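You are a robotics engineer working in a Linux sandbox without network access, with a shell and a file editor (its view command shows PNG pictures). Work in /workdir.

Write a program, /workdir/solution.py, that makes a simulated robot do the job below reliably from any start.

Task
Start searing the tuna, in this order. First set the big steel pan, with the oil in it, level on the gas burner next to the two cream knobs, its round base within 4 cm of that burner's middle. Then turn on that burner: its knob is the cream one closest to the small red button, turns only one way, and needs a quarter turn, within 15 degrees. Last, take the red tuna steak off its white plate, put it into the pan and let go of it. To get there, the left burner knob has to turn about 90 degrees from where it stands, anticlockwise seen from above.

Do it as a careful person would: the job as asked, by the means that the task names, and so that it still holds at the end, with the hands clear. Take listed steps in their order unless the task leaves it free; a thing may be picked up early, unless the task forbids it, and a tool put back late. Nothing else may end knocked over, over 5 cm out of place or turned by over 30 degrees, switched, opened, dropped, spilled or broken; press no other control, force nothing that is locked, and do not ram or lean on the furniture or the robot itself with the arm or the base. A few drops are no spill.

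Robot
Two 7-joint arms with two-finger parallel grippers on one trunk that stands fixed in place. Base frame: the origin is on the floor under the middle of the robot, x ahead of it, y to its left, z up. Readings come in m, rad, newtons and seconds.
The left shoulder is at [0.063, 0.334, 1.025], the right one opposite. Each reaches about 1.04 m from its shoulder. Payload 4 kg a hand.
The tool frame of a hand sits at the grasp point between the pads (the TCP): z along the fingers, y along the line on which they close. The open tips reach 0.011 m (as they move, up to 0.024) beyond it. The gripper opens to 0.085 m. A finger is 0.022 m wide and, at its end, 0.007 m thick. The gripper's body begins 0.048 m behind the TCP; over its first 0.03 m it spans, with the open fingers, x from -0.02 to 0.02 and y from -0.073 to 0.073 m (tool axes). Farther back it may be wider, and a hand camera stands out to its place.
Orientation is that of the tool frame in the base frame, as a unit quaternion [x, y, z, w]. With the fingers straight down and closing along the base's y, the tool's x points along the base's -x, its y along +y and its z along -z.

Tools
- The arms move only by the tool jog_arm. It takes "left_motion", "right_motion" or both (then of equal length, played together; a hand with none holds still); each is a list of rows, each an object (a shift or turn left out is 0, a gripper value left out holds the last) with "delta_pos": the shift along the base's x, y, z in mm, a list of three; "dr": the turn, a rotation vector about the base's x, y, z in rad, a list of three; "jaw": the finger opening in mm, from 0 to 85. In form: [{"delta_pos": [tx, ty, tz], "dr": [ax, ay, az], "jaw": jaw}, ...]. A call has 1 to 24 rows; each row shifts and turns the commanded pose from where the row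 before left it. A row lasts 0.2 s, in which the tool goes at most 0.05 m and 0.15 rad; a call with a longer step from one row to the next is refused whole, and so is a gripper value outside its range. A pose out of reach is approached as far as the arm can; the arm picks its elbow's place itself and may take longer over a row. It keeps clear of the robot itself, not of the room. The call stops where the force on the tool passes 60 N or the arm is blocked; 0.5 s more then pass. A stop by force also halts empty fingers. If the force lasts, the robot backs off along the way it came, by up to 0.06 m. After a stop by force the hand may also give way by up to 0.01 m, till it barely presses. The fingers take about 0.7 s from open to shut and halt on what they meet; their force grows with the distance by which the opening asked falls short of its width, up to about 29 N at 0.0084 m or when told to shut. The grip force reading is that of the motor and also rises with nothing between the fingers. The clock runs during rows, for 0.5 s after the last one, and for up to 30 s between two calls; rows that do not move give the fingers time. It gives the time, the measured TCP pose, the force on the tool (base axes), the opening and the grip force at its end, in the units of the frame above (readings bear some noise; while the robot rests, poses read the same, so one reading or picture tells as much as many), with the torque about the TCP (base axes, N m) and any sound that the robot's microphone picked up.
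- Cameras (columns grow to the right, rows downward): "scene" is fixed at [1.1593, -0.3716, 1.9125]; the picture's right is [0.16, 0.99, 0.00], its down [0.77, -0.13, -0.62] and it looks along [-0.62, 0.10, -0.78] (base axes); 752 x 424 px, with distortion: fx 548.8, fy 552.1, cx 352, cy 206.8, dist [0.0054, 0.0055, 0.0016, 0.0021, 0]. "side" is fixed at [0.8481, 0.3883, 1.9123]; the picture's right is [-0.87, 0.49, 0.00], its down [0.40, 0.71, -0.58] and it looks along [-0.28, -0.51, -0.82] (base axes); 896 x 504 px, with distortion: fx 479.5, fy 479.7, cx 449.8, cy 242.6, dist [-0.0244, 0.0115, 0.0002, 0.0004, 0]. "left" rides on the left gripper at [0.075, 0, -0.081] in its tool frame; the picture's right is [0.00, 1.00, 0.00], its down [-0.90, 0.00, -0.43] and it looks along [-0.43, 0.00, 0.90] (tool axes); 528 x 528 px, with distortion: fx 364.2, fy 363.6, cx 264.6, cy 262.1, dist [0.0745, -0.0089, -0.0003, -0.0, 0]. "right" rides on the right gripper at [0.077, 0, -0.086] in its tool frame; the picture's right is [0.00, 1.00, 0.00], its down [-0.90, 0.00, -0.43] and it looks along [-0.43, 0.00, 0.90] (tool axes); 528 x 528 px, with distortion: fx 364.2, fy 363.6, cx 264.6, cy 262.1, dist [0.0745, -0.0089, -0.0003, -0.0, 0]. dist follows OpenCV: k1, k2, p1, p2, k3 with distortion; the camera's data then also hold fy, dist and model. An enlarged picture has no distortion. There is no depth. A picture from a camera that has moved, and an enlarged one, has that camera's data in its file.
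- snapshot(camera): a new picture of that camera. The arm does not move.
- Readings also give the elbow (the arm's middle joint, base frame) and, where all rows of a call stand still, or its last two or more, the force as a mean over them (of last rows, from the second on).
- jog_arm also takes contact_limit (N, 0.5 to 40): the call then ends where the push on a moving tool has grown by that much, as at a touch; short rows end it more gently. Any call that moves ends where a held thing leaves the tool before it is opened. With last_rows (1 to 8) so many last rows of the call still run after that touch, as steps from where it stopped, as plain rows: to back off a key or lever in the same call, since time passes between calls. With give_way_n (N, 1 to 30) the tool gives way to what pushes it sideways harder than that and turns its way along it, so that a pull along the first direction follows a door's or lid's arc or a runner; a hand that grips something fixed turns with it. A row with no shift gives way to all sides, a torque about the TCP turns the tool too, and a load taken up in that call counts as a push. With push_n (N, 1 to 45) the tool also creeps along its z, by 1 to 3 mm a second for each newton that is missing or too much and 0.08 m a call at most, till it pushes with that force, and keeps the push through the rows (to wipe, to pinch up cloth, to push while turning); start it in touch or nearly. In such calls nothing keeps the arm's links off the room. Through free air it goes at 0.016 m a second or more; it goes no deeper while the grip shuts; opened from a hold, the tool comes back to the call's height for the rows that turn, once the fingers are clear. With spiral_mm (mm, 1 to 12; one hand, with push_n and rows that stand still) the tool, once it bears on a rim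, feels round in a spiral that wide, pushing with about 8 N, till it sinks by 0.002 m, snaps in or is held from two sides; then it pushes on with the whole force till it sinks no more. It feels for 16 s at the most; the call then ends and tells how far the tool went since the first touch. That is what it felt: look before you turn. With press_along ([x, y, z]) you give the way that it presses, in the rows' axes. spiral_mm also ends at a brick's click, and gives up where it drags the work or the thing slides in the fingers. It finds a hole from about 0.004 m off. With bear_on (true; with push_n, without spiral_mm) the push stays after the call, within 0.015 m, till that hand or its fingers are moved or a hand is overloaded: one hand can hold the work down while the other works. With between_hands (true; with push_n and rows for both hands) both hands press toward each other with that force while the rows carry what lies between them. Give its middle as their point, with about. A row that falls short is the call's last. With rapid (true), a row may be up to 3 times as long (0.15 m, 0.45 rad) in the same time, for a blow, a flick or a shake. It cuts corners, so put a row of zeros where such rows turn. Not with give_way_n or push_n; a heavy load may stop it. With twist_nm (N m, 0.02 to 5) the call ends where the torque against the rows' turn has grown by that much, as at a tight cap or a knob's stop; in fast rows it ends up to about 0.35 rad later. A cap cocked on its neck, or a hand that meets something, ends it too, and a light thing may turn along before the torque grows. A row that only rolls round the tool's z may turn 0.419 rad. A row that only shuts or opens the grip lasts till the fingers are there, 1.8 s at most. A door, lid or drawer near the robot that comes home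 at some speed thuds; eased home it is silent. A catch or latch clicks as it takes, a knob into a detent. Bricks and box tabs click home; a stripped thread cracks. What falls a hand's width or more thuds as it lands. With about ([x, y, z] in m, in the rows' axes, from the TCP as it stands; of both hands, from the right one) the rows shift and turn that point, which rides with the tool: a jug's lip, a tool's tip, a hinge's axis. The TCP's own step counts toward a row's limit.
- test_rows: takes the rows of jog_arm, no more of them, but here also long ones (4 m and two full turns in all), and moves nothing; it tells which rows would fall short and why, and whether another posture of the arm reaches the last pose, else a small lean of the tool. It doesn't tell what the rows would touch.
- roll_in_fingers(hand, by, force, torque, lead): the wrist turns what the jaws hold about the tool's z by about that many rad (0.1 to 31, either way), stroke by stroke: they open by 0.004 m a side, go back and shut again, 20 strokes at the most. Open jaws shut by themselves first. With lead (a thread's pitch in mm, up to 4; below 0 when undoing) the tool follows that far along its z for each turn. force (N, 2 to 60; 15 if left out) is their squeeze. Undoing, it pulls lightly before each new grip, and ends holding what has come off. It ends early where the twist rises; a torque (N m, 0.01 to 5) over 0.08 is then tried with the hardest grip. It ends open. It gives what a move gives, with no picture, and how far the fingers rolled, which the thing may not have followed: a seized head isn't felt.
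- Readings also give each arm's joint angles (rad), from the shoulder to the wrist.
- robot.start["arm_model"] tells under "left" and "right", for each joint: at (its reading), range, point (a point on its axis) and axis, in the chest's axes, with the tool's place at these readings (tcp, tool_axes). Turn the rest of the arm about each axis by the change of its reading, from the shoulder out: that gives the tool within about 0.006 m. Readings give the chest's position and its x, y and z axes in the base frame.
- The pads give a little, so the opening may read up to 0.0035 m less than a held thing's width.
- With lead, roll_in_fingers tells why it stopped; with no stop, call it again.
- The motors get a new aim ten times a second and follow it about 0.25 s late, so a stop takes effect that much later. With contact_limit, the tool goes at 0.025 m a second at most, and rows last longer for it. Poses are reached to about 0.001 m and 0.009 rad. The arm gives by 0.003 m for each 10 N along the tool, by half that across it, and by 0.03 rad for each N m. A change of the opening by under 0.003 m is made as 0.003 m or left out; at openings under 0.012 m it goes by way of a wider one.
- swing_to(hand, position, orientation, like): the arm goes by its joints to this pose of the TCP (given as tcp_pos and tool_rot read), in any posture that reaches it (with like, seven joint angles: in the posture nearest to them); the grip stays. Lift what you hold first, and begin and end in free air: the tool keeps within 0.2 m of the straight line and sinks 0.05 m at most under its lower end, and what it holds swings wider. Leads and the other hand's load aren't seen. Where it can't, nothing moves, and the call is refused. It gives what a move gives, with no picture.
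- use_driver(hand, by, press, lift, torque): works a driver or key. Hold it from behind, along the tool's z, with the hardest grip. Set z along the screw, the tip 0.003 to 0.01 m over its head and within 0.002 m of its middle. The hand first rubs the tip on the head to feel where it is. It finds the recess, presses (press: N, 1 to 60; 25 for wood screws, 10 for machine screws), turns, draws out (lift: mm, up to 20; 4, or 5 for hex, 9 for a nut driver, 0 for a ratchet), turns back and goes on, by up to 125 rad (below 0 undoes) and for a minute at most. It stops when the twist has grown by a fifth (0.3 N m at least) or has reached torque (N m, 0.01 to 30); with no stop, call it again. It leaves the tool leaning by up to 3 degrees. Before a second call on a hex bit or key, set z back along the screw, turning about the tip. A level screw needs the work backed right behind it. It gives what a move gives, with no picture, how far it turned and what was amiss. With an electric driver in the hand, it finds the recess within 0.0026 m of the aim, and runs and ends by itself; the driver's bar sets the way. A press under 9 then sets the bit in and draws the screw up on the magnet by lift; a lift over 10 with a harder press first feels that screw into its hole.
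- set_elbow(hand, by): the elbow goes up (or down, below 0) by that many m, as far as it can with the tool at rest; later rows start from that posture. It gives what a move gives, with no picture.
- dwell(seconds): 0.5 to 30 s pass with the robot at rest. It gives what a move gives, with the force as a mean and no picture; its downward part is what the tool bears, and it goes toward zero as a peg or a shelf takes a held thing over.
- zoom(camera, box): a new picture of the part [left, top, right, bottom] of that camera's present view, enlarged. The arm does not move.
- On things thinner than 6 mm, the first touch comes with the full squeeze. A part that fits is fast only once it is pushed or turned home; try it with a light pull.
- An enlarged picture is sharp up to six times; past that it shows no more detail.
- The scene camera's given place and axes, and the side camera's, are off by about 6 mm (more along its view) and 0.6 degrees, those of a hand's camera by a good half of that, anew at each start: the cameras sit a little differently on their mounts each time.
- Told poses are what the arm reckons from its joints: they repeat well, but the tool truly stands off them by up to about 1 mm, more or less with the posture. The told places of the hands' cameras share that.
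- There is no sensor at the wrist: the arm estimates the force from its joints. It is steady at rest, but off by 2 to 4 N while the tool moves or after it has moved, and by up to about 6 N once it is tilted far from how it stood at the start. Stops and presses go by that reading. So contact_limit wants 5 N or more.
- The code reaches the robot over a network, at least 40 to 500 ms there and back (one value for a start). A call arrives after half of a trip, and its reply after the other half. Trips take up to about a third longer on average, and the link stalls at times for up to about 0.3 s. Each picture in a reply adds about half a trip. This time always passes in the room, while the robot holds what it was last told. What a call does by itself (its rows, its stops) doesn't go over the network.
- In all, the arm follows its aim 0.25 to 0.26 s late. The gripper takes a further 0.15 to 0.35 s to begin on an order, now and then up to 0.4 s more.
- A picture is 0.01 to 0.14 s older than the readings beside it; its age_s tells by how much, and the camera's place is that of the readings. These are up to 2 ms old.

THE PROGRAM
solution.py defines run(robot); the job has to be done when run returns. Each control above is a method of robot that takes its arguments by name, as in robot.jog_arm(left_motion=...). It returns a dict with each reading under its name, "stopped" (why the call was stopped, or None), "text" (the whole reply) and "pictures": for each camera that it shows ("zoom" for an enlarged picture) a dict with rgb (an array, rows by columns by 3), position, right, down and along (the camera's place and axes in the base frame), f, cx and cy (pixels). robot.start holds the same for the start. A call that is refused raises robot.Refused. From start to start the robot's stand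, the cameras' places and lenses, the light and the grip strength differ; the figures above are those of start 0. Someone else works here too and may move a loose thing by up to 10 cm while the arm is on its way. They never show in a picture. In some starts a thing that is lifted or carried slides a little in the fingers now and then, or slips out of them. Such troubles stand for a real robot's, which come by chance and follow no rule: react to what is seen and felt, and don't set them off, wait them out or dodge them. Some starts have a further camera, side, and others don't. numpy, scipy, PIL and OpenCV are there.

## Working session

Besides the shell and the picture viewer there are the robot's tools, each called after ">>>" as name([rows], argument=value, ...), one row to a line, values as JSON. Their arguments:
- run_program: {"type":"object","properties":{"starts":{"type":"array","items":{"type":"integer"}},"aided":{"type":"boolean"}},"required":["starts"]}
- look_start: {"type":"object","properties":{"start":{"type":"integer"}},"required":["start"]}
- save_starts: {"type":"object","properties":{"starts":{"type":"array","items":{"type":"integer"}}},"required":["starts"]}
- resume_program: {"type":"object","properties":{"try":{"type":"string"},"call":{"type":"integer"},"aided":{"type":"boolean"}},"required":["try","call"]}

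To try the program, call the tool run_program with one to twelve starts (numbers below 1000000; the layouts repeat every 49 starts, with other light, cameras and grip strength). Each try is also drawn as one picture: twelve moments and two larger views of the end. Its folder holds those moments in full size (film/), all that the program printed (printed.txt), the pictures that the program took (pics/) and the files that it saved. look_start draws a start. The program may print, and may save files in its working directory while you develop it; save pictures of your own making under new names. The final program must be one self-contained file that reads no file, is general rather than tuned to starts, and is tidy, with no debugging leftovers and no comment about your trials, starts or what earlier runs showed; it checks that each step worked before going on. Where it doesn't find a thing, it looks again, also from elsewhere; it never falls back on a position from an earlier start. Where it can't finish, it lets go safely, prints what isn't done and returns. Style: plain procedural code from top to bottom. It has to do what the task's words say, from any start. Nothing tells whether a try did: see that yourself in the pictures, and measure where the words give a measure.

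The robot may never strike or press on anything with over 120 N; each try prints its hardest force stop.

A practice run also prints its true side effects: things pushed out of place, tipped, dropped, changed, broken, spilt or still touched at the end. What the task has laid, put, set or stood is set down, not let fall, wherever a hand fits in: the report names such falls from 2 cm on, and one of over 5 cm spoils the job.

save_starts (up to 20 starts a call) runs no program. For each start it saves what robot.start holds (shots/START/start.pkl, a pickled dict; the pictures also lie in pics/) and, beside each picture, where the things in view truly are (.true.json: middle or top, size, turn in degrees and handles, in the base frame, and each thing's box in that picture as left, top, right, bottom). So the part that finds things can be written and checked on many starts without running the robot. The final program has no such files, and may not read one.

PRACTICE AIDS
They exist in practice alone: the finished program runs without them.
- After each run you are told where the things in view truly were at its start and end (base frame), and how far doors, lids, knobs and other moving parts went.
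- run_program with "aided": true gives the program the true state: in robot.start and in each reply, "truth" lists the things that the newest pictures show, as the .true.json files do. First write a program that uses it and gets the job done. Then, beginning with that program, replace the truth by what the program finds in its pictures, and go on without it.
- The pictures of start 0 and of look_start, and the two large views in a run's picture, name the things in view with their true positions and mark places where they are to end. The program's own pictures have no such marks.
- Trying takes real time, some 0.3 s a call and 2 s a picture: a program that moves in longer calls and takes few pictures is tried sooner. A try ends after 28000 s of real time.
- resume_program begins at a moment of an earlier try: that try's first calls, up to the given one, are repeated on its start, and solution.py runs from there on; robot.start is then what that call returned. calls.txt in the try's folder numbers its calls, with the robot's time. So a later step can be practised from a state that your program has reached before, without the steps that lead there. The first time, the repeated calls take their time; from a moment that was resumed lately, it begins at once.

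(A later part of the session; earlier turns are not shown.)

View /workdir/dev/end027.png

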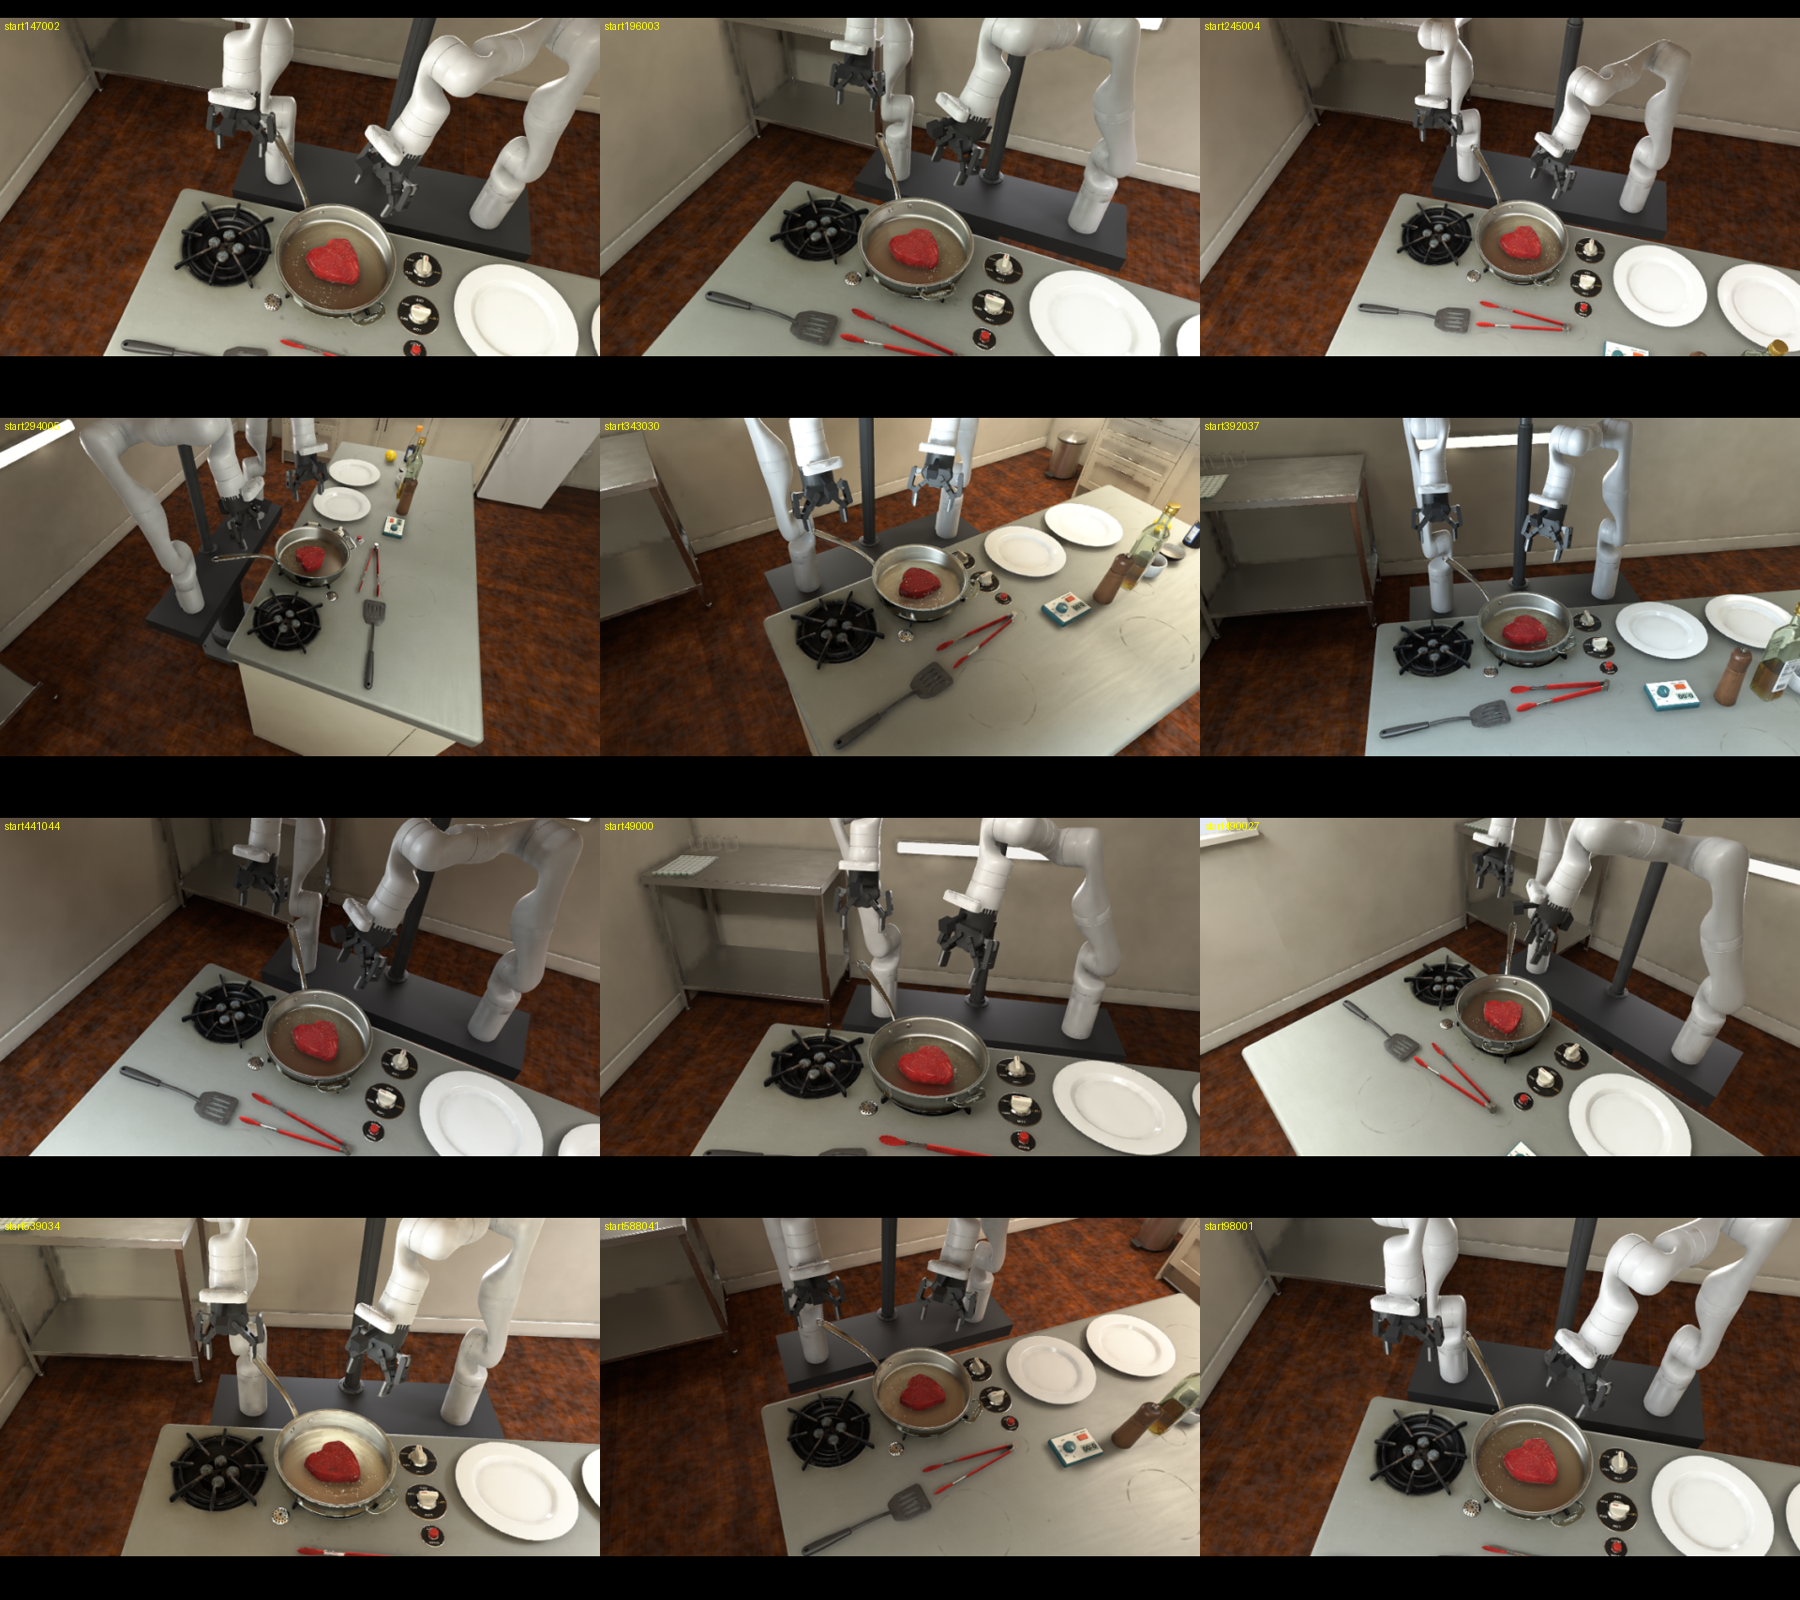

